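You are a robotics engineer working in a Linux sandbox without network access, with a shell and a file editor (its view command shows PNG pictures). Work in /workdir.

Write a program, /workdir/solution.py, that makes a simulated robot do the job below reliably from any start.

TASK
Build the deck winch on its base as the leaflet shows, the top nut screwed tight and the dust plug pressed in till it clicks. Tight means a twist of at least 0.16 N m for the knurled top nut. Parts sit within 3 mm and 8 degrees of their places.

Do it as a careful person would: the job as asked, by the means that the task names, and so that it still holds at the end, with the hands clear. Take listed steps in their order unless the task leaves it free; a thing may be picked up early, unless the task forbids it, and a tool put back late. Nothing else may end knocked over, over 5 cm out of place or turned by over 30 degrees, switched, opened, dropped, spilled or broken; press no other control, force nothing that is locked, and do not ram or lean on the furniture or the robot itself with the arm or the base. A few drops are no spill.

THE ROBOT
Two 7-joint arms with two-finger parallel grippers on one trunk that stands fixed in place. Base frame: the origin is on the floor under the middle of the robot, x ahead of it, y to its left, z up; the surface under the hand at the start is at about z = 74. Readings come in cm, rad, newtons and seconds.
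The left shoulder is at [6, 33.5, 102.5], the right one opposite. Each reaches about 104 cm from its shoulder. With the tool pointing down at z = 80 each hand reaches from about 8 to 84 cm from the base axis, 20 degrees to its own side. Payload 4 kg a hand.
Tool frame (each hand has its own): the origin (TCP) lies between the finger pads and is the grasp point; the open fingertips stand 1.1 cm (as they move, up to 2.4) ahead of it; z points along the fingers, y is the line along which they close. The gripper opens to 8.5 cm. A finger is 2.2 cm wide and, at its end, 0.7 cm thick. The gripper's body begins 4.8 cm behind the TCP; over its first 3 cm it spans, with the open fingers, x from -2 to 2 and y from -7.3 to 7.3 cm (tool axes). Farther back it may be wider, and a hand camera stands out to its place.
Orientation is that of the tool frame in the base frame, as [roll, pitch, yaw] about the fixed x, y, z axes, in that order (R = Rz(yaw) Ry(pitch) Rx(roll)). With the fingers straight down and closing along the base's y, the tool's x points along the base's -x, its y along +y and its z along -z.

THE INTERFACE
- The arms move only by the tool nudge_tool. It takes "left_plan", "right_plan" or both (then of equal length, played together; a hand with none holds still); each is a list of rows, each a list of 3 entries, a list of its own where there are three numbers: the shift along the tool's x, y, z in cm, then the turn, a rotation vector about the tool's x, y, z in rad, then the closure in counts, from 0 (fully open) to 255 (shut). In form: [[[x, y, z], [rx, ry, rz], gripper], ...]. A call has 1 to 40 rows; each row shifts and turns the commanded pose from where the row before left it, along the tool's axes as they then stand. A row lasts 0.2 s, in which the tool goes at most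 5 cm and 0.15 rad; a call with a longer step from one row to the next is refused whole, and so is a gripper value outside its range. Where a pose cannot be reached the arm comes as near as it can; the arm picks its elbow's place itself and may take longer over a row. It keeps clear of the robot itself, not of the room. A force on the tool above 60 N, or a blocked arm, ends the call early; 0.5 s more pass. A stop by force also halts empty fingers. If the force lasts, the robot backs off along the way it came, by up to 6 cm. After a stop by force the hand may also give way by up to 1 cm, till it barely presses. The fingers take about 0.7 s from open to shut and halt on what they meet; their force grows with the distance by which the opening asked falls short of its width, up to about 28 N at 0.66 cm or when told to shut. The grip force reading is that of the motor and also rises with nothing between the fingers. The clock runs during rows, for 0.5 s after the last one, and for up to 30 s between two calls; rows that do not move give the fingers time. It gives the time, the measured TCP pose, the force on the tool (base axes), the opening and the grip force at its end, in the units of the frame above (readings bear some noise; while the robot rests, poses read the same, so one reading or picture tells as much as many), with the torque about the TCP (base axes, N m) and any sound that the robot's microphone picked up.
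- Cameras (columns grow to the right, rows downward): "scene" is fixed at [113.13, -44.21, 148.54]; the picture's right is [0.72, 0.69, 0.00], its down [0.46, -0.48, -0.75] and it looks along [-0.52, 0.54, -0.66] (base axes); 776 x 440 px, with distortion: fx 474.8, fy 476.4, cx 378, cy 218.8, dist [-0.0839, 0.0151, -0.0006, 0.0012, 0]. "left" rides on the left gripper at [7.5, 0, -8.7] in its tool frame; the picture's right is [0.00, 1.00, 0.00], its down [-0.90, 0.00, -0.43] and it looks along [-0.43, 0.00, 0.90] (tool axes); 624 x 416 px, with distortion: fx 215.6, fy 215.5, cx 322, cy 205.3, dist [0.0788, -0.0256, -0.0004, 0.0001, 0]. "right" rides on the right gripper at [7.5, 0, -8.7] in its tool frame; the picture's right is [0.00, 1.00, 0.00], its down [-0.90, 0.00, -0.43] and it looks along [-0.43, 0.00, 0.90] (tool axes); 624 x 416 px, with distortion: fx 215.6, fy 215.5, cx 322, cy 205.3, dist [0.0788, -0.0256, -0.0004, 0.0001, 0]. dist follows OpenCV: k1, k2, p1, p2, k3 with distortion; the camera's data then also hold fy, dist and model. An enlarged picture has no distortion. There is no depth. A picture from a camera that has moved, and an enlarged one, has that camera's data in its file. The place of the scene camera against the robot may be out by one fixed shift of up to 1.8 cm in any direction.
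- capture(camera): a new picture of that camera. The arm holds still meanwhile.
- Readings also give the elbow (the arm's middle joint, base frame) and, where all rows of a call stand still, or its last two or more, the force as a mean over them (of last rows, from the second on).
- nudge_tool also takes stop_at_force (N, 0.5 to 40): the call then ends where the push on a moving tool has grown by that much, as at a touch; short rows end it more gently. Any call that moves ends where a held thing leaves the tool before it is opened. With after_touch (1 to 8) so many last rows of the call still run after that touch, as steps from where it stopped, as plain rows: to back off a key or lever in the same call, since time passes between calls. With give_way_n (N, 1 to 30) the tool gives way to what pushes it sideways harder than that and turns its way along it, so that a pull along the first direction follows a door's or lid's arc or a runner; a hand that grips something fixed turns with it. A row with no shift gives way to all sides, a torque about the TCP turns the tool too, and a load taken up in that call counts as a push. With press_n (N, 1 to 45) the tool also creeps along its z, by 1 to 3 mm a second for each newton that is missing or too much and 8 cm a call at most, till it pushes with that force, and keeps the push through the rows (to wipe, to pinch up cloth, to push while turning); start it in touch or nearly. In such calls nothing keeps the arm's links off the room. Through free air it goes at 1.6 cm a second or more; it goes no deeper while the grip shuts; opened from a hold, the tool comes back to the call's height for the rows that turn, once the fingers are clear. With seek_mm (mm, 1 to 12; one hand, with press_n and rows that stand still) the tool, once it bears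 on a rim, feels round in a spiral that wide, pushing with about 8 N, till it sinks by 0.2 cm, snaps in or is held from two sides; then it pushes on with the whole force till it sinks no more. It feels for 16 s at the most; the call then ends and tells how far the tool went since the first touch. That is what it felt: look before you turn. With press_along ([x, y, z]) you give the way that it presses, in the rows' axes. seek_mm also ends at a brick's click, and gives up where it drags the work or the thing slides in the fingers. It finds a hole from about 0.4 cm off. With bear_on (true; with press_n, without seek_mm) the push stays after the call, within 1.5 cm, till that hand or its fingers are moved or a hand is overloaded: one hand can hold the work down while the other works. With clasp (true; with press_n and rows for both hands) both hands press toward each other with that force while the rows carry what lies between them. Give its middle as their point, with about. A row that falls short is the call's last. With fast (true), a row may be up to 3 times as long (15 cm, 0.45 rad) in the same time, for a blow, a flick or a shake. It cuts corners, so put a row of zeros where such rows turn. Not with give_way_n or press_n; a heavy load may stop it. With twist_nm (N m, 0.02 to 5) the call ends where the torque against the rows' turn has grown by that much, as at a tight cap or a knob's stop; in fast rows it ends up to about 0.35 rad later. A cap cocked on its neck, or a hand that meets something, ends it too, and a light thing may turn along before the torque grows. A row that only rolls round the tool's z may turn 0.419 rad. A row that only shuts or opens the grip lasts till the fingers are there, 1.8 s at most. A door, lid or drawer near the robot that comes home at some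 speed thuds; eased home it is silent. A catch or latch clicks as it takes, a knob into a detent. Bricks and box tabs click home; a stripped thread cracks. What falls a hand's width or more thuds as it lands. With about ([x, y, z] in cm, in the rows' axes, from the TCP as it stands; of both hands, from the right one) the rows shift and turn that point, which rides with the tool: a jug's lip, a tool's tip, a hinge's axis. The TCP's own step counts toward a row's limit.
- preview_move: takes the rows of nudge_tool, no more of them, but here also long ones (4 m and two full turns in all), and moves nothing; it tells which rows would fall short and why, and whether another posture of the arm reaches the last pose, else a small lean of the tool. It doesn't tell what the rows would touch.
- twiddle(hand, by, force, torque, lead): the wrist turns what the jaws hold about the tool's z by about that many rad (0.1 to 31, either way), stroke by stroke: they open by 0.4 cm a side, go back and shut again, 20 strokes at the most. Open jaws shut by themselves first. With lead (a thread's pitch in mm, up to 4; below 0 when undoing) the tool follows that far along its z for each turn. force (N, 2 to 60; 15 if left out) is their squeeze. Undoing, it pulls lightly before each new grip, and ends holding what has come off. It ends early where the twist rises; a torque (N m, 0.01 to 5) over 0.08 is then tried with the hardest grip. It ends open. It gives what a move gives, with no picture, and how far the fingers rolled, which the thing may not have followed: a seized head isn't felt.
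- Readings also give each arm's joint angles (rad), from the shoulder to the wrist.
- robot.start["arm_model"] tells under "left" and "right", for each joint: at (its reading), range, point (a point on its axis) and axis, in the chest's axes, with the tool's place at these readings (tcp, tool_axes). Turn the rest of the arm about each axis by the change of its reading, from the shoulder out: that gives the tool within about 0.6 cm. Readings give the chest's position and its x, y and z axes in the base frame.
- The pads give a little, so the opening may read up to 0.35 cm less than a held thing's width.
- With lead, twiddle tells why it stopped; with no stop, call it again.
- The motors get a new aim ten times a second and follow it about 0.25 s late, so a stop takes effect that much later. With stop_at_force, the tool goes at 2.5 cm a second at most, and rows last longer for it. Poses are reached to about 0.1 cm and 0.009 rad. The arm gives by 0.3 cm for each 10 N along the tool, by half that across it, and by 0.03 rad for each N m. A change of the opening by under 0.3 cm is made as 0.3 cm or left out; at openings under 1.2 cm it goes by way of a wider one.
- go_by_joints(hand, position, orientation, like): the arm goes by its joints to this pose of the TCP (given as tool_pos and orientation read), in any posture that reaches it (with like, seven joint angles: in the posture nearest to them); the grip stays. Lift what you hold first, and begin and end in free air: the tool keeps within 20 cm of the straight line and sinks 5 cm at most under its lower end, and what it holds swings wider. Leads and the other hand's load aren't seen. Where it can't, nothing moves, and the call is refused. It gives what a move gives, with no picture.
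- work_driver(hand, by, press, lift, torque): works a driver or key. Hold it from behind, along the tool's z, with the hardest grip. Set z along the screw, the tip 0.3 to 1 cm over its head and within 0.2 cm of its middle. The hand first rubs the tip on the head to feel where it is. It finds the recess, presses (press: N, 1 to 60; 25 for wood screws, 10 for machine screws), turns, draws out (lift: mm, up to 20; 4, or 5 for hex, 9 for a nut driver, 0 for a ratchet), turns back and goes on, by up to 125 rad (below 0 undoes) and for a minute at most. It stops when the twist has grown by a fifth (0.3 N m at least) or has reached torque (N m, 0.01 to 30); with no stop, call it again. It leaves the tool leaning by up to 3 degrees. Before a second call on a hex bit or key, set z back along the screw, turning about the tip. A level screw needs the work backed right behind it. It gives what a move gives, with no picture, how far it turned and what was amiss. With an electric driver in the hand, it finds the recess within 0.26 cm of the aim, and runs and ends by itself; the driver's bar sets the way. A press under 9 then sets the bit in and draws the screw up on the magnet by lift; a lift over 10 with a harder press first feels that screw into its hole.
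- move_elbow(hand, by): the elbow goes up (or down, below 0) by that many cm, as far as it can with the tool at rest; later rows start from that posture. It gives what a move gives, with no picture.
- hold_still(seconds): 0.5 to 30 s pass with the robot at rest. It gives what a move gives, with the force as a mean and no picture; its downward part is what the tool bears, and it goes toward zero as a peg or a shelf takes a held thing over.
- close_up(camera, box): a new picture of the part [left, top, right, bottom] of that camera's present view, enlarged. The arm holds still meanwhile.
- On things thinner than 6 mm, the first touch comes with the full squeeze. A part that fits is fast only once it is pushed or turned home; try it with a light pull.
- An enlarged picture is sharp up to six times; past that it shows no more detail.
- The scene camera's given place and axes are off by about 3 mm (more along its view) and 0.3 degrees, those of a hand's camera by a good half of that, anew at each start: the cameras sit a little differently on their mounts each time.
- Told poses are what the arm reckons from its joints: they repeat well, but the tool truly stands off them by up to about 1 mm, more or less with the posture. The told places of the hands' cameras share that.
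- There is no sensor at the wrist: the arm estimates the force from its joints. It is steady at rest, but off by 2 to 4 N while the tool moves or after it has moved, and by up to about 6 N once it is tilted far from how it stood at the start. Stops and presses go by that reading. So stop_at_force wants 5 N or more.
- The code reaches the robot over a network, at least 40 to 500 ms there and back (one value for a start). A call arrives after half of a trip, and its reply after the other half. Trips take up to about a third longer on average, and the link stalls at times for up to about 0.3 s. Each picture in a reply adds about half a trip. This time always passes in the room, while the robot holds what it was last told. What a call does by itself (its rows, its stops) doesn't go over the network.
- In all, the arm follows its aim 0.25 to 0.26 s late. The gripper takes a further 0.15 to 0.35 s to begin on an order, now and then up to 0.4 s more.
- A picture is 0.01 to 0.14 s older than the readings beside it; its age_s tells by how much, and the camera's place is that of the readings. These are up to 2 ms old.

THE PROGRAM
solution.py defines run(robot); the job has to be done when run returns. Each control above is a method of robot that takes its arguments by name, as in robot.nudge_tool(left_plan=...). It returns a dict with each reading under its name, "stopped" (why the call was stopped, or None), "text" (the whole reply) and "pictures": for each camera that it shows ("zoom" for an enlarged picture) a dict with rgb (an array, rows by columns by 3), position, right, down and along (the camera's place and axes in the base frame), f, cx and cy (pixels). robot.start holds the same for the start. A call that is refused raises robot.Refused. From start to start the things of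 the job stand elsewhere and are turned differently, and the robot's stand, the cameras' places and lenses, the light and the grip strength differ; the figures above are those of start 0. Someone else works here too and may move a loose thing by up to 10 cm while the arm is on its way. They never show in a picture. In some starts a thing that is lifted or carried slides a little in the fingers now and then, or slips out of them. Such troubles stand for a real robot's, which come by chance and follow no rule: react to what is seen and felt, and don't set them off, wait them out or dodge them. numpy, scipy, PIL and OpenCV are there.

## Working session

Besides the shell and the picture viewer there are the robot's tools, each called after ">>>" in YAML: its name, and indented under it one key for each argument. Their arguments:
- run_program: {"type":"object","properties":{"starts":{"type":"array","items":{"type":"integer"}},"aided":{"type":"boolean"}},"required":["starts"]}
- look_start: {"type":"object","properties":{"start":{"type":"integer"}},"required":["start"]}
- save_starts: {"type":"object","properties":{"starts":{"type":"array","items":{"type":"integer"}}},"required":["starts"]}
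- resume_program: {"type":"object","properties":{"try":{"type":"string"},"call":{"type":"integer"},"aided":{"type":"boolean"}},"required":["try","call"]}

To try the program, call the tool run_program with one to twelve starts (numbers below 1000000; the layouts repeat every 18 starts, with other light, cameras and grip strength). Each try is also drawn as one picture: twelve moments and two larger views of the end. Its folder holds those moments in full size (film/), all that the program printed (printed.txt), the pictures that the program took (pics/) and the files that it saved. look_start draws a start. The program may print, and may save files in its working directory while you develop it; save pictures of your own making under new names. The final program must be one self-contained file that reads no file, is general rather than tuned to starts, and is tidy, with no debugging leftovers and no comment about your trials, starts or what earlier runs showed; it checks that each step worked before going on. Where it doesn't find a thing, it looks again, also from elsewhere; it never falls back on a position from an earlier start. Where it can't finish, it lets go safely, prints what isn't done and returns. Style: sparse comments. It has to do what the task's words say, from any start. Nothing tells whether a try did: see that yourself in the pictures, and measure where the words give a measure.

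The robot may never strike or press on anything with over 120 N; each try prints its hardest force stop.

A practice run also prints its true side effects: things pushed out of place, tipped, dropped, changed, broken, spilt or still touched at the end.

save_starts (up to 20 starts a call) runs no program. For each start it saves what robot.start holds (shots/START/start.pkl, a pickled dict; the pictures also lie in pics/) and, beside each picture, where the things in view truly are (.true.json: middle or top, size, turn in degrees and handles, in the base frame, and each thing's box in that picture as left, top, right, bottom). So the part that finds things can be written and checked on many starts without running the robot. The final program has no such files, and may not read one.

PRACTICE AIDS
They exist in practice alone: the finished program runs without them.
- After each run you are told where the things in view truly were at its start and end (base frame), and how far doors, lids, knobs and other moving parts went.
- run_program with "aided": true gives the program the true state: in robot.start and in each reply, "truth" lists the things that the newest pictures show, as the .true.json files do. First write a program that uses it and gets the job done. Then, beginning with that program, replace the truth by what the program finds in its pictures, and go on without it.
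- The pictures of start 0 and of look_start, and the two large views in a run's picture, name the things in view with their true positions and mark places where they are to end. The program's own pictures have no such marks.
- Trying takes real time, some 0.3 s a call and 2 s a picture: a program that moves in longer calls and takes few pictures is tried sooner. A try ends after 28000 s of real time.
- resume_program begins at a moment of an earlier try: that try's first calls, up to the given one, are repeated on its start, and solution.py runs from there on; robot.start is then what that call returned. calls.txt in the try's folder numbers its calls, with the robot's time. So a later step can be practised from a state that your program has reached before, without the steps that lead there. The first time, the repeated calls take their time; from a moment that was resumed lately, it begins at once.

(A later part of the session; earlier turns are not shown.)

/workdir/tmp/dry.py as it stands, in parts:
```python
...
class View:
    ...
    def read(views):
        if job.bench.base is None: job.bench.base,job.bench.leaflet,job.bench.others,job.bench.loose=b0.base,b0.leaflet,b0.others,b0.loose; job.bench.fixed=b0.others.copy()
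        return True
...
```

```bash
cd /workdir; for s in 48 49 50 52 54 55 56 57 58 59; do echo == $s; grep -E "TROUBLE|SKIPPED|DROP" runs/026_start$s/notes.txt | cut -c1-110 | awk '{k=$0; sub(/^\[[0-9]+\] /,"",k); if (k!=p) print; p=k}' | head -24; done
```

```text
== 48
[42] DROP gear pin from [-7.97  1.14  3.88] tip 5.99
[43] TROUBLE induced drop [53.77 -2.3  81.7 ]
[101] TROUBLE the gear pin cannot be taken None
[172] SKIPPED gear pin
[216] TROUBLE the gear left the fingers [ 58.79 -12.97  82.04]
[299] DROP roller bearing from [ 6.15 -4.    9.31] tip 2.43
[300] TROUBLE induced drop [59.5  -8.68 88.55]
[367] DROP bearing spacer from [-14.6   -3.47   2.35] tip 8.56
[368] TROUBLE induced drop [47.03 -9.52 82.55]
[445] DROP roller bearing from [ 2.73 -1.52 13.14] tip -15.07
[446] TROUBLE induced drop [57.7  -8.18 88.95]
[524] DROP drive shaft from [ 0.21  0.17 12.43] tip -13.84
[525] TROUBLE induced drop [56.99 -6.98 93.85]
[648] DROP dust plug from [-1.25 12.35  4.47] tip 14.67
[649] TROUBLE induced drop [55.85  0.01 89.25]
== 49
[43] DROP gear pin from [-1.6   6.12  4.39] tip -14.22
[44] TROUBLE induced drop [61.87  4.47 81.85]
[181] DROP thrust washer from [ 0.6   5.25 12.12] tip 10.24
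[182] TROUBLE induced drop [61.94 -1.71 88.26]
[268] DROP roller bearing from [10.61  3.27  4.11] tip -8.57
[269] TROUBLE induced drop [67.65 -0.02 87.83]
[325] DROP drive shaft from [ 4.   -4.89 10.85] tip -7.19
[326] TROUBLE induced drop [61.69 -2.   93.78]
== 50
[42] DROP gear pin from [-2.9   7.85  3.54] tip -0.77
[43] TROUBLE induced drop [68.02 18.45 81.5 ]
[288] TROUBLE the gear pin does not come to hand None
[373] DROP gear pin from [-1.81 -5.2   7.98] tip -0.82
[374] TROUBLE induced drop [68.02  3.98 85.65]
[448] TROUBLE the gear pin cannot be taken None
[684] TROUBLE the gear pin does not come to hand None
[732] TROUBLE the gear pin cannot be taken None
[732] SKIPPED gear pin
[760] TROUBLE the gear is not to be seen [68.02 14.99 77.34]
[873] TROUBLE the gear is not to be seen [68.01 11.89 76.74]
[990] SKIPPED gear
[1021] DROP thrust washer from [ -1.11 -15.1    2.65] tip -4.11
[1022] TROUBLE induced drop [67.09  2.33 82.94]
[1158] DROP drum from [-2.41  2.84 13.7 ] tip 13.24
[1159] TROUBLE induced drop [68.11 11.87 94.15]
[1209] TROUBLE the fingers met something above the drum None
[1844] TROUBLE the drum is not to be seen [68.01 11.89 76.74]
[1844] SKIPPED drum
[1878] DROP dust plug from [-0.78 -0.56 13.46] tip -11.64
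[1879] TROUBLE induced drop [67.84 12.21 90.84]
[1927] TROUBLE the dust plug is not to be seen [49.56 17.55 74.94]
[2079] TROUBLE the dust plug is not to be seen [49.57 17.61 74.94]
[2214] TROUBLE the dust plug is not to be seen [48.77 17.19 75.5 ]
== 52
[42] DROP gear pin from [ 0.53 11.17  2.4 ] tip -9.36
[43] TROUBLE induced drop [68.09 13.54 81.83]
[119] DROP gear from [10.32  1.77  2.52] tip 2.13
[120] TROUBLE induced drop [73.51 12.28 80.79]
[162] TROUBLE the jaws did not get the gear None
[253] DROP thrust washer from [ -1.73 -30.01   2.67] tip 9.58
[254] TROUBLE induced drop [ 66.06 -17.57  78.6 ]
[341] DROP roller bearing from [  7.02 -17.16   2.55] tip 9.46
[342] TROUBLE induced drop [72.28 -5.3  80.41]
[379] TROUBLE the right arm was stopped: stopped in row 3 (right hand): the arm was blocked (hand on something
[380] TROUBLE the right arm fell short None
[381] TROUBLE the right arm was stopped: stopped in row 3 (right hand): the arm was blocked (hand on something
[382] TROUBLE the right arm fell short None
[383] TROUBLE the right arm was stopped: stopped in row 3 (right hand): the arm was blocked (hand on something
[384] TROUBLE the right arm fell short None
[385] SKIPPED roller bearing
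[390] TROUBLE the right arm fell short None
[455] DROP drum from [-1.28  1.63 13.51] tip 7.65
[456] TROUBLE induced drop [68.03  6.95 94.02]
[545] TROUBLE the drum cannot be taken None
[591] TROUBLE the fingers met something above the drum None
[795] TROUBLE the jaws did not get the dust plug None
== 54
[42] DROP gear pin from [0.04 5.79 7.49] tip -5.03
[43] TROUBLE induced drop [67.89 19.01 85.03]
[295] TROUBLE the gear pin does not come to hand None
[483] TROUBLE the jaws did not get the gear pin None
[783] TROUBLE the gear pin does not come to hand None
[958] DROP gear pin from [-0.06 -6.27  3.83] tip -10.18
[959] TROUBLE induced drop [67.57  4.8  81.56]
[1187] TROUBLE the gear pin does not come to hand None
[1607] TROUBLE the jaws did not get the gear pin None
[1646] TROUBLE the gear pin is not to be seen [ 63.53 -17.89  75.28]
[1646] SKIPPED gear pin
[1694] TROUBLE the gear is not to be seen [67.86  8.89 77.33]
[1809] TROUBLE the gear is not to be seen [67.87 11.99 76.73]
[1942] SKIPPED gear
== 55
[44] DROP gear pin from [ 7.46 11.41  2.35] tip -7.74
[45] TROUBLE induced drop [59.96  2.34 80.43]
[181] TROUBLE the gear pin left the fingers [55.98 -0.63 81.92]
[282] TROUBLE the jaws did not get the gear pin None
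[410] TROUBLE the gear pin cannot be taken None
[538] TROUBLE the gear pin is not to be seen [51.03  7.37 75.1 ]
[687] TROUBLE the jaws did not get the gear pin None
[1004] TROUBLE the gear pin does not come to hand None
[1281] TROUBLE the jaws did not get the gear pin None
[1281] SKIPPED gear pin
[1309] DROP gear from [ 8.85 -5.85  3.91] tip 13.56
[1310] TROUBLE induced drop [65.58 -7.02 81.94]
[1388] DROP thrust washer from [ 0.12  1.73 12.28] tip 8.55
[1389] TROUBLE induced drop [57.11 -7.13 88.25]
[1443] DROP roller bearing from [ 5.03  0.48 12.07] tip -10.56
[1444] TROUBLE induced drop [58.46 -6.84 88.88]
[1481] TROUBLE the roller bearing left the fingers [64.02 -7.29 84.03]
[1573] DROP drive shaft from [-0.59 -4.23  9.81] tip 13.85
[1574] TROUBLE induced drop [57.11 -8.46 93.93]
[1639] TROUBLE the drive shaft is not to be seen [57.01 -7.   83.04]
[1795] TROUBLE the drive shaft left the fingers [58.6  -7.89 87.21]
[1795] TROUBLE nudge_tool was refused: row 1 steps farther than a row can; nothing moved None
[1795] SKIPPED drive shaft
[1795] TROUBLE nudge_tool was refused: row 1 steps farther than a row can; nothing moved None
== 56
[41] TROUBLE the gear pin left the fingers [69.02  1.25 80.08]
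[127] DROP gear from [-9.65  5.86  2.88] tip -9.10
[128] TROUBLE induced drop [64.32 18.51 81.6 ]
[163] TROUBLE the jaws did not get the gear None
[273] DROP bearing spacer from [ -1.16 -16.24   2.02] tip -3.73
[274] TROUBLE induced drop [67.2   1.35 81.23]
[347] DROP drive shaft from [ 3.9  -2.21 12.76] tip 15.92
[348] TROUBLE induced drop [67.73 12.28 93.95]
[416] DROP drum from [-4.36 18.78  4.29] tip 7.66
[417] TROUBLE induced drop [64.68 26.08 86.43]
== 57
[43] DROP gear pin from [-8.23  1.01  2.98] tip 14.93
[44] TROUBLE induced drop [56.6  -6.61 81.78]
[108] TROUBLE the jaws did not get the gear pin None
[226] TROUBLE the gear pin cannot be taken None
[478] SKIPPED gear pin
[546] DROP roller bearing from [-4.85  4.53  9.86] tip -16.21
[547] TROUBLE induced drop [ 60.86 -10.74  88.99]
[651] TROUBLE the roller bearing is not to be seen [ 62.04 -12.05  76.77]
[755] SKIPPED roller bearing
[779] TROUBLE the bearing spacer is not to be seen [ 62.04 -12.05  81.17]
[883] TROUBLE the bearing spacer is not to be seen [ 62.04 -12.05  76.77]
[987] SKIPPED bearing spacer
[998] DROP roller bearing from [ 3.12 38.12  1.97] tip -1.95
[999] TROUBLE induced drop [64.55 20.59 78.91]
[1057] DROP drive shaft from [ 6.56  1.93 11.22] tip -15.58
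[1058] TROUBLE induced drop [ 62.8  -11.31  93.96]
[1158] TROUBLE the drive shaft is not to be seen [ 62.04 -12.05  83.07]
[1288] TROUBLE the jaws did not get the drive shaft None
[1416] TROUBLE the drive shaft is not to be seen [54.17  2.8  75.16]
[1578] TROUBLE the drive shaft is not to be seen [56.6   5.23 75.17]
[1720] TROUBLE the drive shaft is not to be seen [56.23  4.49 75.07]
[1720] SKIPPED drive shaft
[1747] DROP top nut from [ 0.55  0.04 13.74] tip 14.21
[1748] TROUBLE induced drop [ 62.07 -12.06  90.12]
== 58
[43] DROP gear pin from [5.71 4.53 3.82] tip -2.29
[44] TROUBLE induced drop [63.22 -5.47 81.62]
[128] TROUBLE the jaws did not get the gear pin None
[182] TROUBLE the gear pin cannot be taken None
[403] SKIPPED gear pin
[432] TROUBLE the gear left the fingers [78.02  9.27 78.64]
[620] DROP dust plug from [ 1.49  3.45 13.18] tip -2.08
[621] TROUBLE induced drop [ 61.65 -11.32  90.66]
== 59
[42] DROP gear pin from [-8.08  2.55  3.61] tip 5.91
[43] TROUBLE induced drop [64.77 22.38 81.59]
[185] DROP thrust washer from [-0.62 -5.41 12.27] tip -10.71
[186] TROUBLE induced drop [67.86 17.32 88.37]
[240] DROP roller bearing from [ -0.22 -16.68   2.52] tip 12.26
[241] TROUBLE induced drop [67.41  6.52 81.74]
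[332] DROP drive shaft from [-4.97 -8.67  4.56] tip 9.90
[333] TROUBLE induced drop [65.   13.02 93.56]
[446] DROP top nut from [-0.2  0.1 13.3] tip -5.63
[447] TROUBLE induced drop [67.4  17.31 89.95]
[501] DROP dust plug from [-13.89 -20.53   2.22] tip -10.98
[502] TROUBLE induced drop [57.46  1.23 79.56]
```

```bash
cd /workdir; cat tmp/t69.py; python3 tmp/t69.py 2>&1 | cut -c1-170 | grep -i "pin" | head -60
```

```text
exec(open('/workdir/dev/rn.py').read())
import re
def inside(part,tilt,off):
    z=np.linspace(*part.band,20); L=(z[:,None]*EZ-off)@attitude(0,tilt); a,d=1.1-abs(L[:,0]),tip_ahead(part.width)-L[:,2]
    return np.where((a<.5)&(d<.5),.5-np.hypot(.5-a,.5-d),np.minimum(a,d))
rows=[]
for f in sorted(glob.glob('runs/02[3-9]_*/notes.txt')+glob.glob('runs/03*/notes.txt')):
    L=open(f).read().splitlines()
    for i,l in enumerate(L):
        m=re.match(r'\[(\d+)\] take (.*) (left|right) \[.*cost (\S+) grip \[(.*?)\] (\S+) pick \[(.*?)\]',l)
        if not m or 'PINCH' in l: continue
        part=PARTS[m[2]]; off=np.array(m[5].split(),float); tilt=float(m[6]); pick=np.array(m[7].split(),float); res='?'; w=None; dz=0
        for k in L[i+1:i+30]:
            if '] take' in k or 'identify' in k: break
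            if ' shut' in k: w=float(k.split()[2]); res='ok'; dz=float(re.findall(r'\[(.*?)\]',k)[1].split()[2])
            if 'TROUBLE' in k: res=k.split('TROUBLE')[1][:45]; break
            if 'sink' in k or 'set down' in k or 'DROP' in k: break
        if w is not None:
            ins=inside(part,tilt*DEG,off+EZ*dz); rows.append((round(ins.max(),2),round((ins>0).mean(),2),f[5:-10],m[1],part.name,tilt,pick[1],round(w-part.width,2),res))
rows.sort(); print(len(rows))
for r in rows[:32]: print(*r)
print('--- other failures')
for r in rows[32:]:
    if r[-1]!='ok': print(*r)
0.36 0.45 026_start53 1176 gear pin -48.0 33.36 -0.8  the jaws did not get the gear pin None
0.36 0.6 026_start54 1600 gear pin 60.0 -21.62 -0.8  the jaws did not get the gear pin None
0.45 0.55 026_start54 475 gear pin -48.0 24.62 -0.8  the jaws did not get the gear pin None
0.49 0.5 026_start55 1273 gear pin -36.0 37.84 -0.8  the jaws did not get the gear pin None
0.49 0.6 026_start53 1819 gear pin -48.0 26.28 -0.8  the jaws did not get the gear pin None
0.57 0.5 026_start55 170 gear pin -12.0 -12.0 0.0  the gear pin left the fingers [55.98 -0.63 8
0.57 0.7 026_start51 427 gear pin -48.0 19.76 -0.8  the jaws did not get the gear pin None
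0.58 0.9 026_start51 1688 gear pin 60.0 -7.28 -0.8  the jaws did not get the gear pin None
0.6 0.6 026_start58 121 gear pin -36.0 42.17 -0.8  the jaws did not get the gear pin None
0.64 0.75 023_start4 368 gear pin -48.0 -21.72 -0.8  the jaws did not get the gear pin None
0.65 0.65 026_start55 274 gear pin -36.0 32.67 -0.8  the jaws did not get the gear pin None
0.87 0.8 026_start56 32 gear pin -24.0 -24.0 -0.01  the gear pin left the fingers [69.02  1.25 8
1.09 0.9 026_start57 102 gear pin 0.0 0.0 -0.8  the jaws did not get the gear pin None
```

```bash
cd /workdir; cat dev/hooks.py
```

```text
import pickle, traceback, gzip
np.set_printoptions(precision=2, suppress=True, linewidth=200)
LOG, SNAPS, JOB = [], [], []
NOTES = open("notes.txt", "w")
def note(*a):
    print(f"[{len(LOG)}]", *[f"{x:.2f}" if isinstance(x, (float, np.floating)) else x for x in a], file=NOTES, flush=True)
class Logger:
    def __init__(s, robot): s.robot, s.start, s.Refused = robot, robot.start, robot.Refused
    def __getattr__(s, name):
        def call(**k):
            r = getattr(s.robot, name)(**k)
            LOG.append((name, k, {a: b for a, b in r.items() if a != "pictures"}, {c: {a: b for a, b in p.items() if a != "rgb"} for c, p in r.get("pictures", {}).items()}))
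            odd = [a for a in r if "reach" in a or a == "heard"]
            if odd or (r.get("stopped") and "stop_at_force" not in k): note("  *", name, r.get("stopped"), {a: r[a] for a in odd})
            return r
        return call
def snap(label, **more):
    job = JOB[0]; b = job.bench
    fr = lambda f: None if f is None else (f.o.copy(), f.R.copy())
    th = lambda ts: [(t.part.name, fr(t.frame)) for t in ts]
    h = lambda m: None if m is None else m.astype(np.float16)
    SNAPS.append(dict(more, call=len(LOG), label=label, done=job.done, level=b.level, base=fr(b.base), leaflet=fr(b.leaflet),
                      others=h(b.others), fixed=h(b.fixed), top=b.top, loose=th(b.loose), fitted=th(b.fitted),
                      arms=[dict(mount=fr(a.mount), calibration=a.calibration, closure=a.closure, parked=a.parked, turned=a.turned, mid_yaw=a.mid_yaw, joints=a.joints(),
                                 grip=a.grip and (a.grip.part.name, a.grip.tilt, a.grip.offset)) for a in job.arms]))
def hook(cls, name):
    def deco(outer):
        inner = getattr(cls, name)
        setattr(cls, name, lambda s, *a, **k: outer(inner, s, *a, **k))
    return deco
TRUE = {'gear pin': PIN, 'winch gear': GEAR, 'thrust washer': WASHER, 'roller bearing': BEARING, 'bearing spacer': SPACER, 'drive shaft': SHAFT, 'winch drum': DRUM, 'knurled top nut': NUT, 'dust plug': PLUG}
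def true_of(part, n=1):
    seen = {tuple(t['centre']): t['tilt'] for l in [l for l in LOG if l[3]][-n:] for t in l[2].get('truth', []) if TRUE.get(t['name']) is part}
    return list(seen.items())
@hook(Job, "__init__")
def _(inner, s, robot): JOB.append(s); inner(s, robot)
@hook(Job, "pick_for")
def _(inner, s, seat): snap("pick_for", seat=(seat.part.name, seat.frame.o, seat.entry)); return inner(s, seat)
@hook(Arm, "look")
def _(inner, s, *a):
    v = inner(s, *a); v.call = len(LOG); return v
@hook(Bench, "identify")
def _(inner, s, views, seat, point):
    snap("identify", views=[v.call for v in views], seat=(seat.part.name, seat.frame.o, seat.entry), point=point)
    like, t = inner(s, views, seat, point)
    note("identify", seat.part.name, "at", point.round(0), "->", like, t and t.middle(), t and round(math.acos(np.clip(t.frame.R[2, 2], -1, 1)) / DEG), "true", true_of(seat.part, 3))
    return like, t
_run = run
def run(robot):
    try: _run(Logger(robot))
    except Exception: traceback.print_exc(file=__import__("sys").stdout); traceback.print_exc(file=NOTES)
    finally:
        pickle.dump(LOG, open("log.pkl", "wb"))
        note("clock", [l[2]["clock"] for l in LOG if "clock" in l[2]][-1:])
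        st = {k: v for k, v in robot.start.items() if k != "pictures"}
        st["pictures"] = {c: {a: b for a, b in p.items() if a != "rgb"} for c, p in robot.start.get("pictures", {}).items()}
        pickle.dump((st, SNAPS), gzip.open("snaps.pkl.gz", "wb"))
```

```bash
cd /workdir; cat > tmp/t73.py <<'E'
import re,glob
for f in sorted(glob.glob('runs/02[3-9]_*/notes.txt')+glob.glob('runs/03*/notes.txt')):
    L=open(f).read().splitlines()
    for i,l in enumerate(L):
        m=re.match(r'\[(\d+)\] take (gear pin) (left|right) (\[.*?\]) cost (\S+) grip \[(.*?)\] (\S+) pick \[(.*?)\]',l)
        if not m or 'PINCH' in l: continue
        tilt=float(m[7]); pick=float(m[8].split()[1])
        if abs(tilt-pick)<30: continue
        prev=[k for k in L[max(0,i-4):i] if 'identify' in k]
        out=[]
        for k in L[i+1:i+30]:
            if '] take' in k or 'identify' in k or 'survey' in k: break
            if any(w in k for w in ('shut','TROUBLE','hold','down')): out.append(re.sub(r'\s+',' ',k.split(']',1)[1])[:48])
        print(f[5:-10],m[1],m[4],'grip',m[6],tilt,pick,'\n    ',prev and prev[-1].split('->')[1][:110],'\n    ','|'.join(out)[:260])
E
python3 tmp/t73.py
```

```text
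023_start4 356 [55.26 10.04 75.74] grip -0.85  0.    3.72 -12.0 20.6 
      0.02 [34.15 48.47 75.34] 50 true [((49.3, -9.4, 76.6), 0), ((62.0, -9.0, 77.0), 0)] 
     
026_start50 362 [54.12 16.64 74.32] grip -1.71  0.    3.63 -36.0 41.5 
      0.19 [54.12 16.64 74.32] 78 true [((68.0, 15.1, 77.0), 0), ((54.2, 16.6, 74.4), 90)] 
      down [-0.04 0.09 0.02 0. 0. ] False [-1.2, 1.3,| shut 0.79 [-0.04 0.09 0.02 0. 0. ] [-1.2, 1.1, | TROUBLE induced drop [68.02 3.98 85.65]
026_start51 427 [ 57.74 -30.63  74.84] grip -1.45  0.    3.45 -48.0 19.76 
      0.22 [ 57.74 -30.63  74.84] 68 true [((57.8, -30.7, 74.4), 90), ((57.0, -13.9, 77.0), 0)] 
      down [-0.02 -0.03 0.01 0. -0. ] False [-1.9, 1.| shut 0.00 [ 0.03 -0.01 0.14 0. -0.01] [-1.2, 2.| TROUBLE the jaws did not get the gear pin None
026_start51 1688 [ 57.85 -30.79  74.85] grip 1.69 0.   3.19 60.0 -7.28 
      0.14 [ 57.85 -30.79  74.85] 67 true [((57.8, -30.7, 74.4), 90), ((57.0, -13.9, 77.0), 0)] 
      down [ 0.02 -0.03 0.02 -0. -0. ] False [-0.4, 0| shut 0.00 [ 0.02 -0.03 0.02 -0. -0. ] [-0.3, 0.| TROUBLE the jaws did not get the gear pin None
026_start53 1176 [36.13 -8.67 74.61] grip -1.68  0.    3.45 -48.0 33.36 
      0.21 [36.13 -8.67 74.61] 81 true [((57.0, -4.0, 77.0), 0), ((36.1, -8.8, 74.4), 90)] 
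      down [ 0.05 0.06 0.05 -0. -0. ] False [-1.5, -0| shut 0.00 [-0.05 0.14 0.2 -0. -0. ] [-4.1, 0.5,| TROUBLE the jaws did not get the gear pin None
026_start53 1819 [42.76  3.45 74.74] grip -1.45  0.    3.45 -48.0 26.28 
      0.22 [42.76  3.45 74.74] 74 true [((57.0, -4.0, 77.0), 0), ((42.8, 3.3, 74.4), 90)] 
      down [ 0. 0. 0.01 0.01 -0. ] False [-3.2, 1.0, | shut 0.00 [-0.04 0.17 0.26 0.01 -0. ] [-3.7, 1.| TROUBLE the jaws did not get the gear pin None
026_start54 475 [53.26 12.15 74.76] grip -1.45  0.    3.45 -48.0 24.62 
      0.19 [53.26 12.15 74.76] 73 true [((68.0, 15.1, 77.0), 0), ((53.5, 12.1, 74.4), 90)] 
      down [ 0.04 0.01 0.08 0. -0. ] False [0.3, -2.9| shut 0.00 [0.11 0.04 0.33 0. 0. ] [-0.4, -2.8, | TROUBLE the jaws did not get the gear pin None
026_start54 949 [53.5  12.35 74.8 ] grip -1.11  0.    3.72 -24.0 46.33 
      0.14 [53.5  12.35 74.8 ] 70 true [((68.0, 15.1, 77.0), 0), ((53.5, 12.3, 74.4), 90)] 
      down [-0. 0.05 0. 0. -0. ] False [3.0, 0.7, 3.6| shut 0.80 [ 0.01 0.05 0. 0. -0. ] [3.1, 0.7, 3.| TROUBLE induced drop [67.57 4.8 81.56]
026_start54 1600 [51.44 -8.28 74.6 ] grip 1.86 0.   3.19 60.0 -21.62 
      0.21 [51.44 -8.28 74.6 ] 82 true [((68.0, 15.1, 77.0), 0), ((51.4, -8.3, 74.4), 90)] 
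      down [ 0.03 -0.03 -0.03 0. -0. ] False [2.9, -1| shut 0.00 [0.13 0.04 0.17 0. 0. ] [3.4, -1.0, 4| TROUBLE the jaws did not get the gear pin None
026_start55 274 [37.17 -8.37 74.83] grip -1.14  0.    3.63 -36.0 32.67 
      0.18 [37.17 -8.37 74.83] 69 true [((37.0, -8.3, 74.4), 90), ((57.0, -3.9, 77.0), 0)] 
      down [-0.02 0.03 0.01 0. 0. ] False [-1.4, 2.8,| shut 0.00 [ 0.06 0.14 0.16 0. -0. ] [-0.6, 3.0,| TROUBLE the jaws did not get the gear pin None
026_start55 875 [43.75  1.93 74.77] grip -1.68  0.    3.45 -48.0 24.44 
      0.16 [43.75  1.93 74.77] 72 true [((43.6, 2.1, 74.4), 90), ((57.0, -3.9, 77.0), 0)] 
     
026_start55 1273 [43.8   1.97 74.75] grip -1.43  0.    3.63 -36.0 37.84 
      0.12 [43.8   1.97 74.75] 74 true [((43.7, 2.1, 74.4), 90), ((57.0, -3.9, 77.0), 0)] 
      down [-0.03 0.01 0.02 0. 0. ] False [0.4, 2.3, | shut 0.00 [-0.04 -0. 0.15 -0. 0. ] [0.1, 2.6, 0| TROUBLE the jaws did not get the gear pin None
026_start58 121 [47.9  -2.17 74.67] grip -1.43  0.    3.63 -36.0 42.17 
     [] 
      down [-0.03 -0. 0.02 0. -0. ] False [1.1, 4.1, | shut 0.00 [-0.03 -0. 0.01 0. -0. ] [1.6, 4.0, 1| TROUBLE the jaws did not get the gear pin None
```

```bash
cd /workdir; for p in "48 44 102" "57 44 230" "58 44 185" "50 374 450" "55 282 412"; do set -- $p; echo == $1; awk -v a=$2 -v b=$3 '{n=substr($1,2)+0; if (n>=a && n<=b) print}' runs/026_start$1/notes.txt | grep -vE "elbow|survey" | cut -c1-200; grep -m1 gauge runs/026_start$1/notes.txt; done
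```

```text
== 48
[79] identify gear pin at [49. -3. 75.] -> 0.22 [49.56 -3.62 74.46] 90 true [((33.2, 10.8, 75.2), 0), ((49.3, -3.6, 74.4), 90)]
[79] take gear pin left [33.1  10.78 75.33] cost 2.65 grip [-0.75  0.    3.73] -12.00 pick [195. -12.] put [56.97 -3.18 79.61] [270. -12.] direct
[82]  look [0.24 0.01 0.  ] 0.28 0.69
[84]  down [0.04 0.01 0.02 0.01 0.  ] False [-1.0, 0.7, 0.2] deeper 0
[85]  shut 0.80 [ 0.04 -0.    0.03  0.01  0.  ] [-1.0, 0.4, 0.1]
[91]  hold [-0.05  0.02  0.01] -0.04 0.49 0.49
[91]  base [ 0.07  0.05 -0.08] 0.58
[93]  sink [0.01 0.06 0.74] True [-0.1, -0.9, -0.8] 0.80
[96]  hold [-0.04 -0.01  0.03] 0.31 0.54 0.54
[96]  base [ 0.08  0.04 -0.07] 0.57
[98]  sink [-0.01 -0.02 -0.03] False [-1.1, 1.6, 5.9] 0.80
[101]  check [0.05 0.18 0.02] 0.68 0.37
[101] TROUBLE the gear pin cannot be taken None
[32] gauge [56.98 -7.03 74.08] [0. 0. 0.] 0.81
== 57
[44] TROUBLE induced drop [56.6  -6.61 81.78]
[73] take gear pin right [49.14  6.8  75.32] cost 2.78 grip [-0.4   0.    3.73] -12.00 pick [-90. -12.] put [62.04 -8.54 79.6 ] [-90. -12.] direct
[75]  look [0.01 0.05 0.  ] 0.12 0.69
[77]  down [ 0.01  0.02 -0.   -0.01  0.  ] False [-0.9, 0.1, -0.7] deeper 0
[78]  shut 0.80 [ 0.02  0.02  0.02 -0.01  0.  ] [-0.6, 0.0, -0.7]
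[84]  hold [-0.02 -0.    0.02] 0.18 0.51 0.51
[84]  base [ 0.    0.05 -0.01] 0.63
[88]  sink [-0.01  0.02  0.01] False [-1.1, -1.1, 4.7] 0.80
[91]  check [-0.01  0.12  0.06] 0.72 0.10
[91] take gear pin left [34.38 50.2  75.32] cost 2.02 grip [0.4  0.   3.73] 12.00 pick [75. 12.] put [46.7  -1.01 77.8 ] [75. 12.] 
[96]  look [-0.68 -0.31  0.  ] 1.33 0.03
[102] identify gear pin at [34. 50. 75.] -> 0.12 [34.07 51.44 75.32] 0 true [((54.3, -8.8, 74.4), 90), ((62.0, -8.9, 77.0), 0)]
[102] take gear pin left [34.07 51.44 75.32] cost 2.25 grip [0.   0.   3.65] 0.00 pick [90.  0.] put [46.6  -1.4  77.72] [90.  0.] 
[104]  look [-0.02 -0.01  0.  ] 1.02 0.22
[106]  down [-0.   -0.06  0.1  -0.    0.  ] False [1.0, 1.1, -1.3] deeper 0
[107]  shut 0.00 [-0.   -0.06  0.11 -0.    0.  ] [1.0, 1.1, -1.3]
[108] TROUBLE the jaws did not get the gear pin None
[144] identify gear pin at [54. -9. 75.] -> 0.13 [54.59 -8.76 74.56] 90 true [((54.3, -8.8, 74.4), 90), ((62.0, -8.9, 77.0), 0)]
[150] identify gear pin at [ 62. -12.  77.] -> 0.05 [ 62.2  -14.75  77.1 ] 0 true [((54.3, -8.8, 74.4), 90), ((62.0, -8.9, 77.0), 0)]
[159] identify gear pin at [61. 17. 75.] -> 0.06 [61.43 16.93 74.16] 90 true [((54.3, -8.8, 74.4), 90), ((62.0, -8.9, 77.0), 0)]
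[167] identify gear pin at [ 56. -18.  76.] -> 0.06 [54.75 -8.92 75.03] 78 true [((54.3, -8.8, 74.4), 90), ((62.0, -8.9, 77.0), 0)]
[174] identify gear pin at [68. -6. 76.] -> 0.02 [70.53 -4.21 75.31] 30 true [((54.3, -8.8, 74.4), 90), ((62.0, -8.9, 77.0), 0)]
[182] identify gear pin at [ 68. -18.  76.] -> 0.02 [ 71.25 -25.01  77.09] 70 true [((54.3, -8.8, 74.4), 90), ((62.0, -8.9, 77.0), 0)]
[190] identify gear pin at [56. 10. 75.] -> 0.06 [61.46 15.82 75.32] 27 true [((54.3, -8.8, 74.4), 90), ((62.0, -8.9, 77.0), 0)]
[196] identify gear pin at [ 72. -27.  75.] -> 0.05 [ 72.31 -26.98  78.5 ] 14 true [((54.3, -8.8, 74.4), 90), ((62.0, -8.9, 77.0), 0)]
[202] identify gear pin at [62.  2. 75.] -> 0.05 [56.3   2.32 74.85] 69 true [((54.3, -8.8, 74.4), 90), ((62.0, -8.9, 77.0), 0)]
[210] identify gear pin at [52.  2. 75.] -> 0.05 [56.2   2.26 74.47] 90 true [((54.3, -8.8, 74.4), 90), ((62.0, -8.9, 77.0), 0)]
[218] identify gear pin at [47. -7. 75.] -> 0.10 [54.59 -8.78 74.59] 76 true [((54.3, -8.8, 74.4), 90), ((62.0, -8.9, 77.0), 0)]
[226] identify gear pin at [ 52. -15.  75.] -> 0.17 [54.6  -8.78 74.47] 90 true [((54.3, -8.8, 74.4), 90), ((62.0, -8.9, 77.0), 0)]
[226] TROUBLE the gear pin cannot be taken None
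[33] gauge [ 62.04 -12.05  74.07] [ 0.  0. -0.] 0.81
== 58
[44] TROUBLE induced drop [63.22 -5.47 81.62]
[80] identify gear pin at [ 62. -12.  77.] -> 0.25 [67.48 -8.75 75.94] 90 true [((54.3, -6.0, 75.2), 0), ((67.5, -8.7, 75.9), 90)]
[80] take gear pin right [67.48 -8.75 75.94] cost 2.04 grip [-0.88  0.    2.56] 0.00 pick [-153.48    0.  ] put PINCH 2.50 
[83]  look [0.1  0.02 0.  ] 0.99 0.49
[85]  down [-0.05 -0.03 -0.25  0.   -0.01] False [-0.6, 1.4, 1.2] deeper 0.25
[86]  shut 2.50 [-0.04 -0.03 -0.21  0.   -0.01] [2.1, 2.6, 1.0]
[91]  hold [ 0.19  0.05 -0.  ] 0.00 0.07 0.07
[93]  set down [-0.03  0.07  0.01] [0.2, 1.9, 0.1]
[104] identify gear pin at [48. -2. 75.] -> 0.17 [47.9  -2.17 74.67] 78 true [((54.3, -6.0, 75.2), 0), ((47.7, -2.3, 74.4), 90)]
[104] take gear pin right [54.34 -5.99 75.29] cost 4.85 grip [-0.75  0.    4.15] -12.00 pick [-30. -12.] put [61.97 -8.19 79.99] [-90. -12.] direct
[106]  look [-0.01 -0.01  0.  ] 0.11 0.68
[108]  down [ 0.05 -0.08 -0.06 -0.   -0.  ] False [0.5, 3.6, 0.1] deeper 0
[109]  shut 0.82 [ 0.06 -0.08 -0.05  0.01  0.  ] [0.3, 3.0, 0.0]
[115]  hold [-0.04  0.01  0.02] 0.11 0.51 0.51
[115]  base [ 0.08  0.04 -0.01] 0.61
[118]  sink [0.01 0.06 0.03] False [-2.4, 2.6, 5.4] 0.82
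[121]  check [0.11 0.18 0.15] 0.76 0.33
[121] take gear pin right [47.9  -2.17 74.67] cost 4.58 grip [-1.43  0.    3.63] -36.00 pick [-239.88   42.17] put [ 62.35 -16.52  79.47] [-255.  -36.] direct
[124]  look [-0.24 -0.02  0.  ] 1.60 0.40
[126]  down [-0.03 -0.    0.02  0.   -0.  ] False [1.1, 4.1, 2.9] deeper 0
[127]  shut 0.00 [-0.03 -0.    0.01  0.   -0.  ] [1.6, 4.0, 1.6]
[128] TROUBLE the jaws did not get the gear pin None
[165] identify gear pin at [ 62. -12.  77.] -> 0.02 [ 57.31 -18.78  76.53] 54 true [((62.0, -8.9, 77.0), 0), ((53.1, 5.2, 74.4), 90)]
[173] identify gear pin at [53. 11. 75.] -> 0.22 [53.25  5.17 74.81] 70 true [((62.0, -8.9, 77.0), 0), ((53.1, 5.2, 74.4), 90)]
[173] take gear pin left [53.25  5.17 74.81] cost 3.45 grip [0.88 0.   3.47] 0.00 pick [82.34  0.  ] put PINCH 0.80 
[175]  look [-0.19 -0.1   0.  ] 6.19 0.20
[182] identify gear pin at [53.  5. 75.] -> 0.13 [53.16  5.17 74.44] 90 true [((62.0, -8.9, 77.0), 0), ((53.1, 5.2, 74.4), 90)]
[182] TROUBLE the gear pin cannot be taken None
[33] gauge [ 61.98 -12.04  74.04] [0. 0. 0.] 0.81
== 50
[374] TROUBLE induced drop [68.02  3.98 85.65]
[409] identify gear pin at [68. 12. 77.] -> 0.05 [67.73  8.77 77.02] 0 true [((68.0, 15.1, 77.0), 0), ((64.8, -2.3, 74.4), 90)]
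[417] identify gear pin at [60. 29. 75.] -> 0.05 [57.96 28.14 78.22] 30 true [((68.0, 15.1, 77.0), 0), ((64.8, -2.3, 74.4), 90)]
[423] identify gear pin at [64. -3. 75.] -> 0.22 [64.67 -2.28 74.44] 90 true [((68.0, 15.1, 77.0), 0), ((64.8, -2.3, 74.4), 90)]
[423] take gear pin right [64.67 -2.28 74.44] cost -0.50 grip [ 0.   -0.    2.56] 0.00 pick [-190.39    0.  ] put PINCH 2.50 
[427]  look [0.04 0.07 0.  ] 2.63 0.42
[429]  down [ 0.05 -0.05 -0.23  0.    0.  ] False [-1.2, 3.0, 0.3] deeper 0.25
[430]  shut 2.53 [ 0.08 -0.05 -0.19  0.    0.  ] [-1.4, 2.4, 0.7]
[435]  hold [ 0.04 -0.06 -0.  ] -0.03 0.07 0.07
[437]  set down [ 0.07 -0.02 -0.01] [-1.7, 3.3, 1.1]
[448] identify gear pin at [ 52. -10.  75.] -> 0.24 [46.68 -3.51 74.99] 74 true [((68.0, 15.1, 77.0), 0), ((51.9, -9.5, 74.4), 90)]
[448] TROUBLE the gear pin cannot be taken None
[32] gauge [68.01 11.89 74.04] [ 0.  0. -0.] 0.68
== 55
[282] TROUBLE the jaws did not get the gear pin None
[318] identify gear pin at [57. -7. 77.] -> 0.01 [64.41 -5.49 76.57] 44 true [((36.6, -8.2, 74.4), 90), ((57.0, -3.9, 77.0), 0)]
[326] identify gear pin at [36. -8. 75.] -> 0.11 [36.78 -8.26 74.44] 90 true [((36.6, -8.2, 74.4), 90), ((57.0, -3.9, 77.0), 0)]
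[335] identify gear pin at [55. 22. 75.] -> 0.05 [49.89 22.19 74.44] 90 true [((36.6, -8.2, 74.4), 90), ((57.0, -3.9, 77.0), 0)]
[343] identify gear pin at [51. -1. 76.] -> 0.06 [51.19  7.36 74.98] 59 true [((36.6, -8.2, 74.4), 90), ((57.0, -3.9, 77.0), 0)]
[351] identify gear pin at [63. -1. 76.] -> 0.00 [67.92 -5.61 76.3 ] 55 true [((36.6, -8.2, 74.4), 90), ((57.0, -3.9, 77.0), 0)]
[360] identify gear pin at [ 51. -13.  76.] -> 0.05 [ 56.93 -10.34  77.07] 0 true [((36.6, -8.2, 74.4), 90), ((57.0, -3.9, 77.0), 0)]
[368] identify gear pin at [ 63. -13.  76.] -> 0.05 [57.13 -9.9  76.81] 0 true [((36.6, -8.2, 74.4), 90), ((57.0, -3.9, 77.0), 0)]
[377] identify gear pin at [51. 15. 75.] -> 0.09 [51.15  7.56 75.03] 55 true [((36.6, -8.2, 74.4), 90), ((57.0, -3.9, 77.0), 0)]
[386] identify gear pin at [ 67. -22.  75.] -> 0.05 [ 67.08 -20.15  77.95] 0 true [((36.6, -8.2, 74.4), 90), ((57.0, -3.9, 77.0), 0)]
[394] identify gear pin at [61.  8. 75.] -> 0.15 [51.97  8.2  75.21] 90 true [((36.6, -8.2, 74.4), 90), ((57.0, -3.9, 77.0), 0)]
[402] identify gear pin at [51.  8. 75.] -> 0.05 [51.38  7.41 74.91] 90 true [((36.6, -8.2, 74.4), 90), ((57.0, -3.9, 77.0), 0)]
[410] identify gear pin at [46. -1. 75.] -> 0.02 [44.86 -5.75 76.24] 90 true [((36.6, -8.2, 74.4), 90), ((57.0, -3.9, 77.0), 0)]
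[410] TROUBLE the gear pin cannot be taken None
[33] gauge [57.01 -7.   74.04] [0. 0. 0.] 0.76
```

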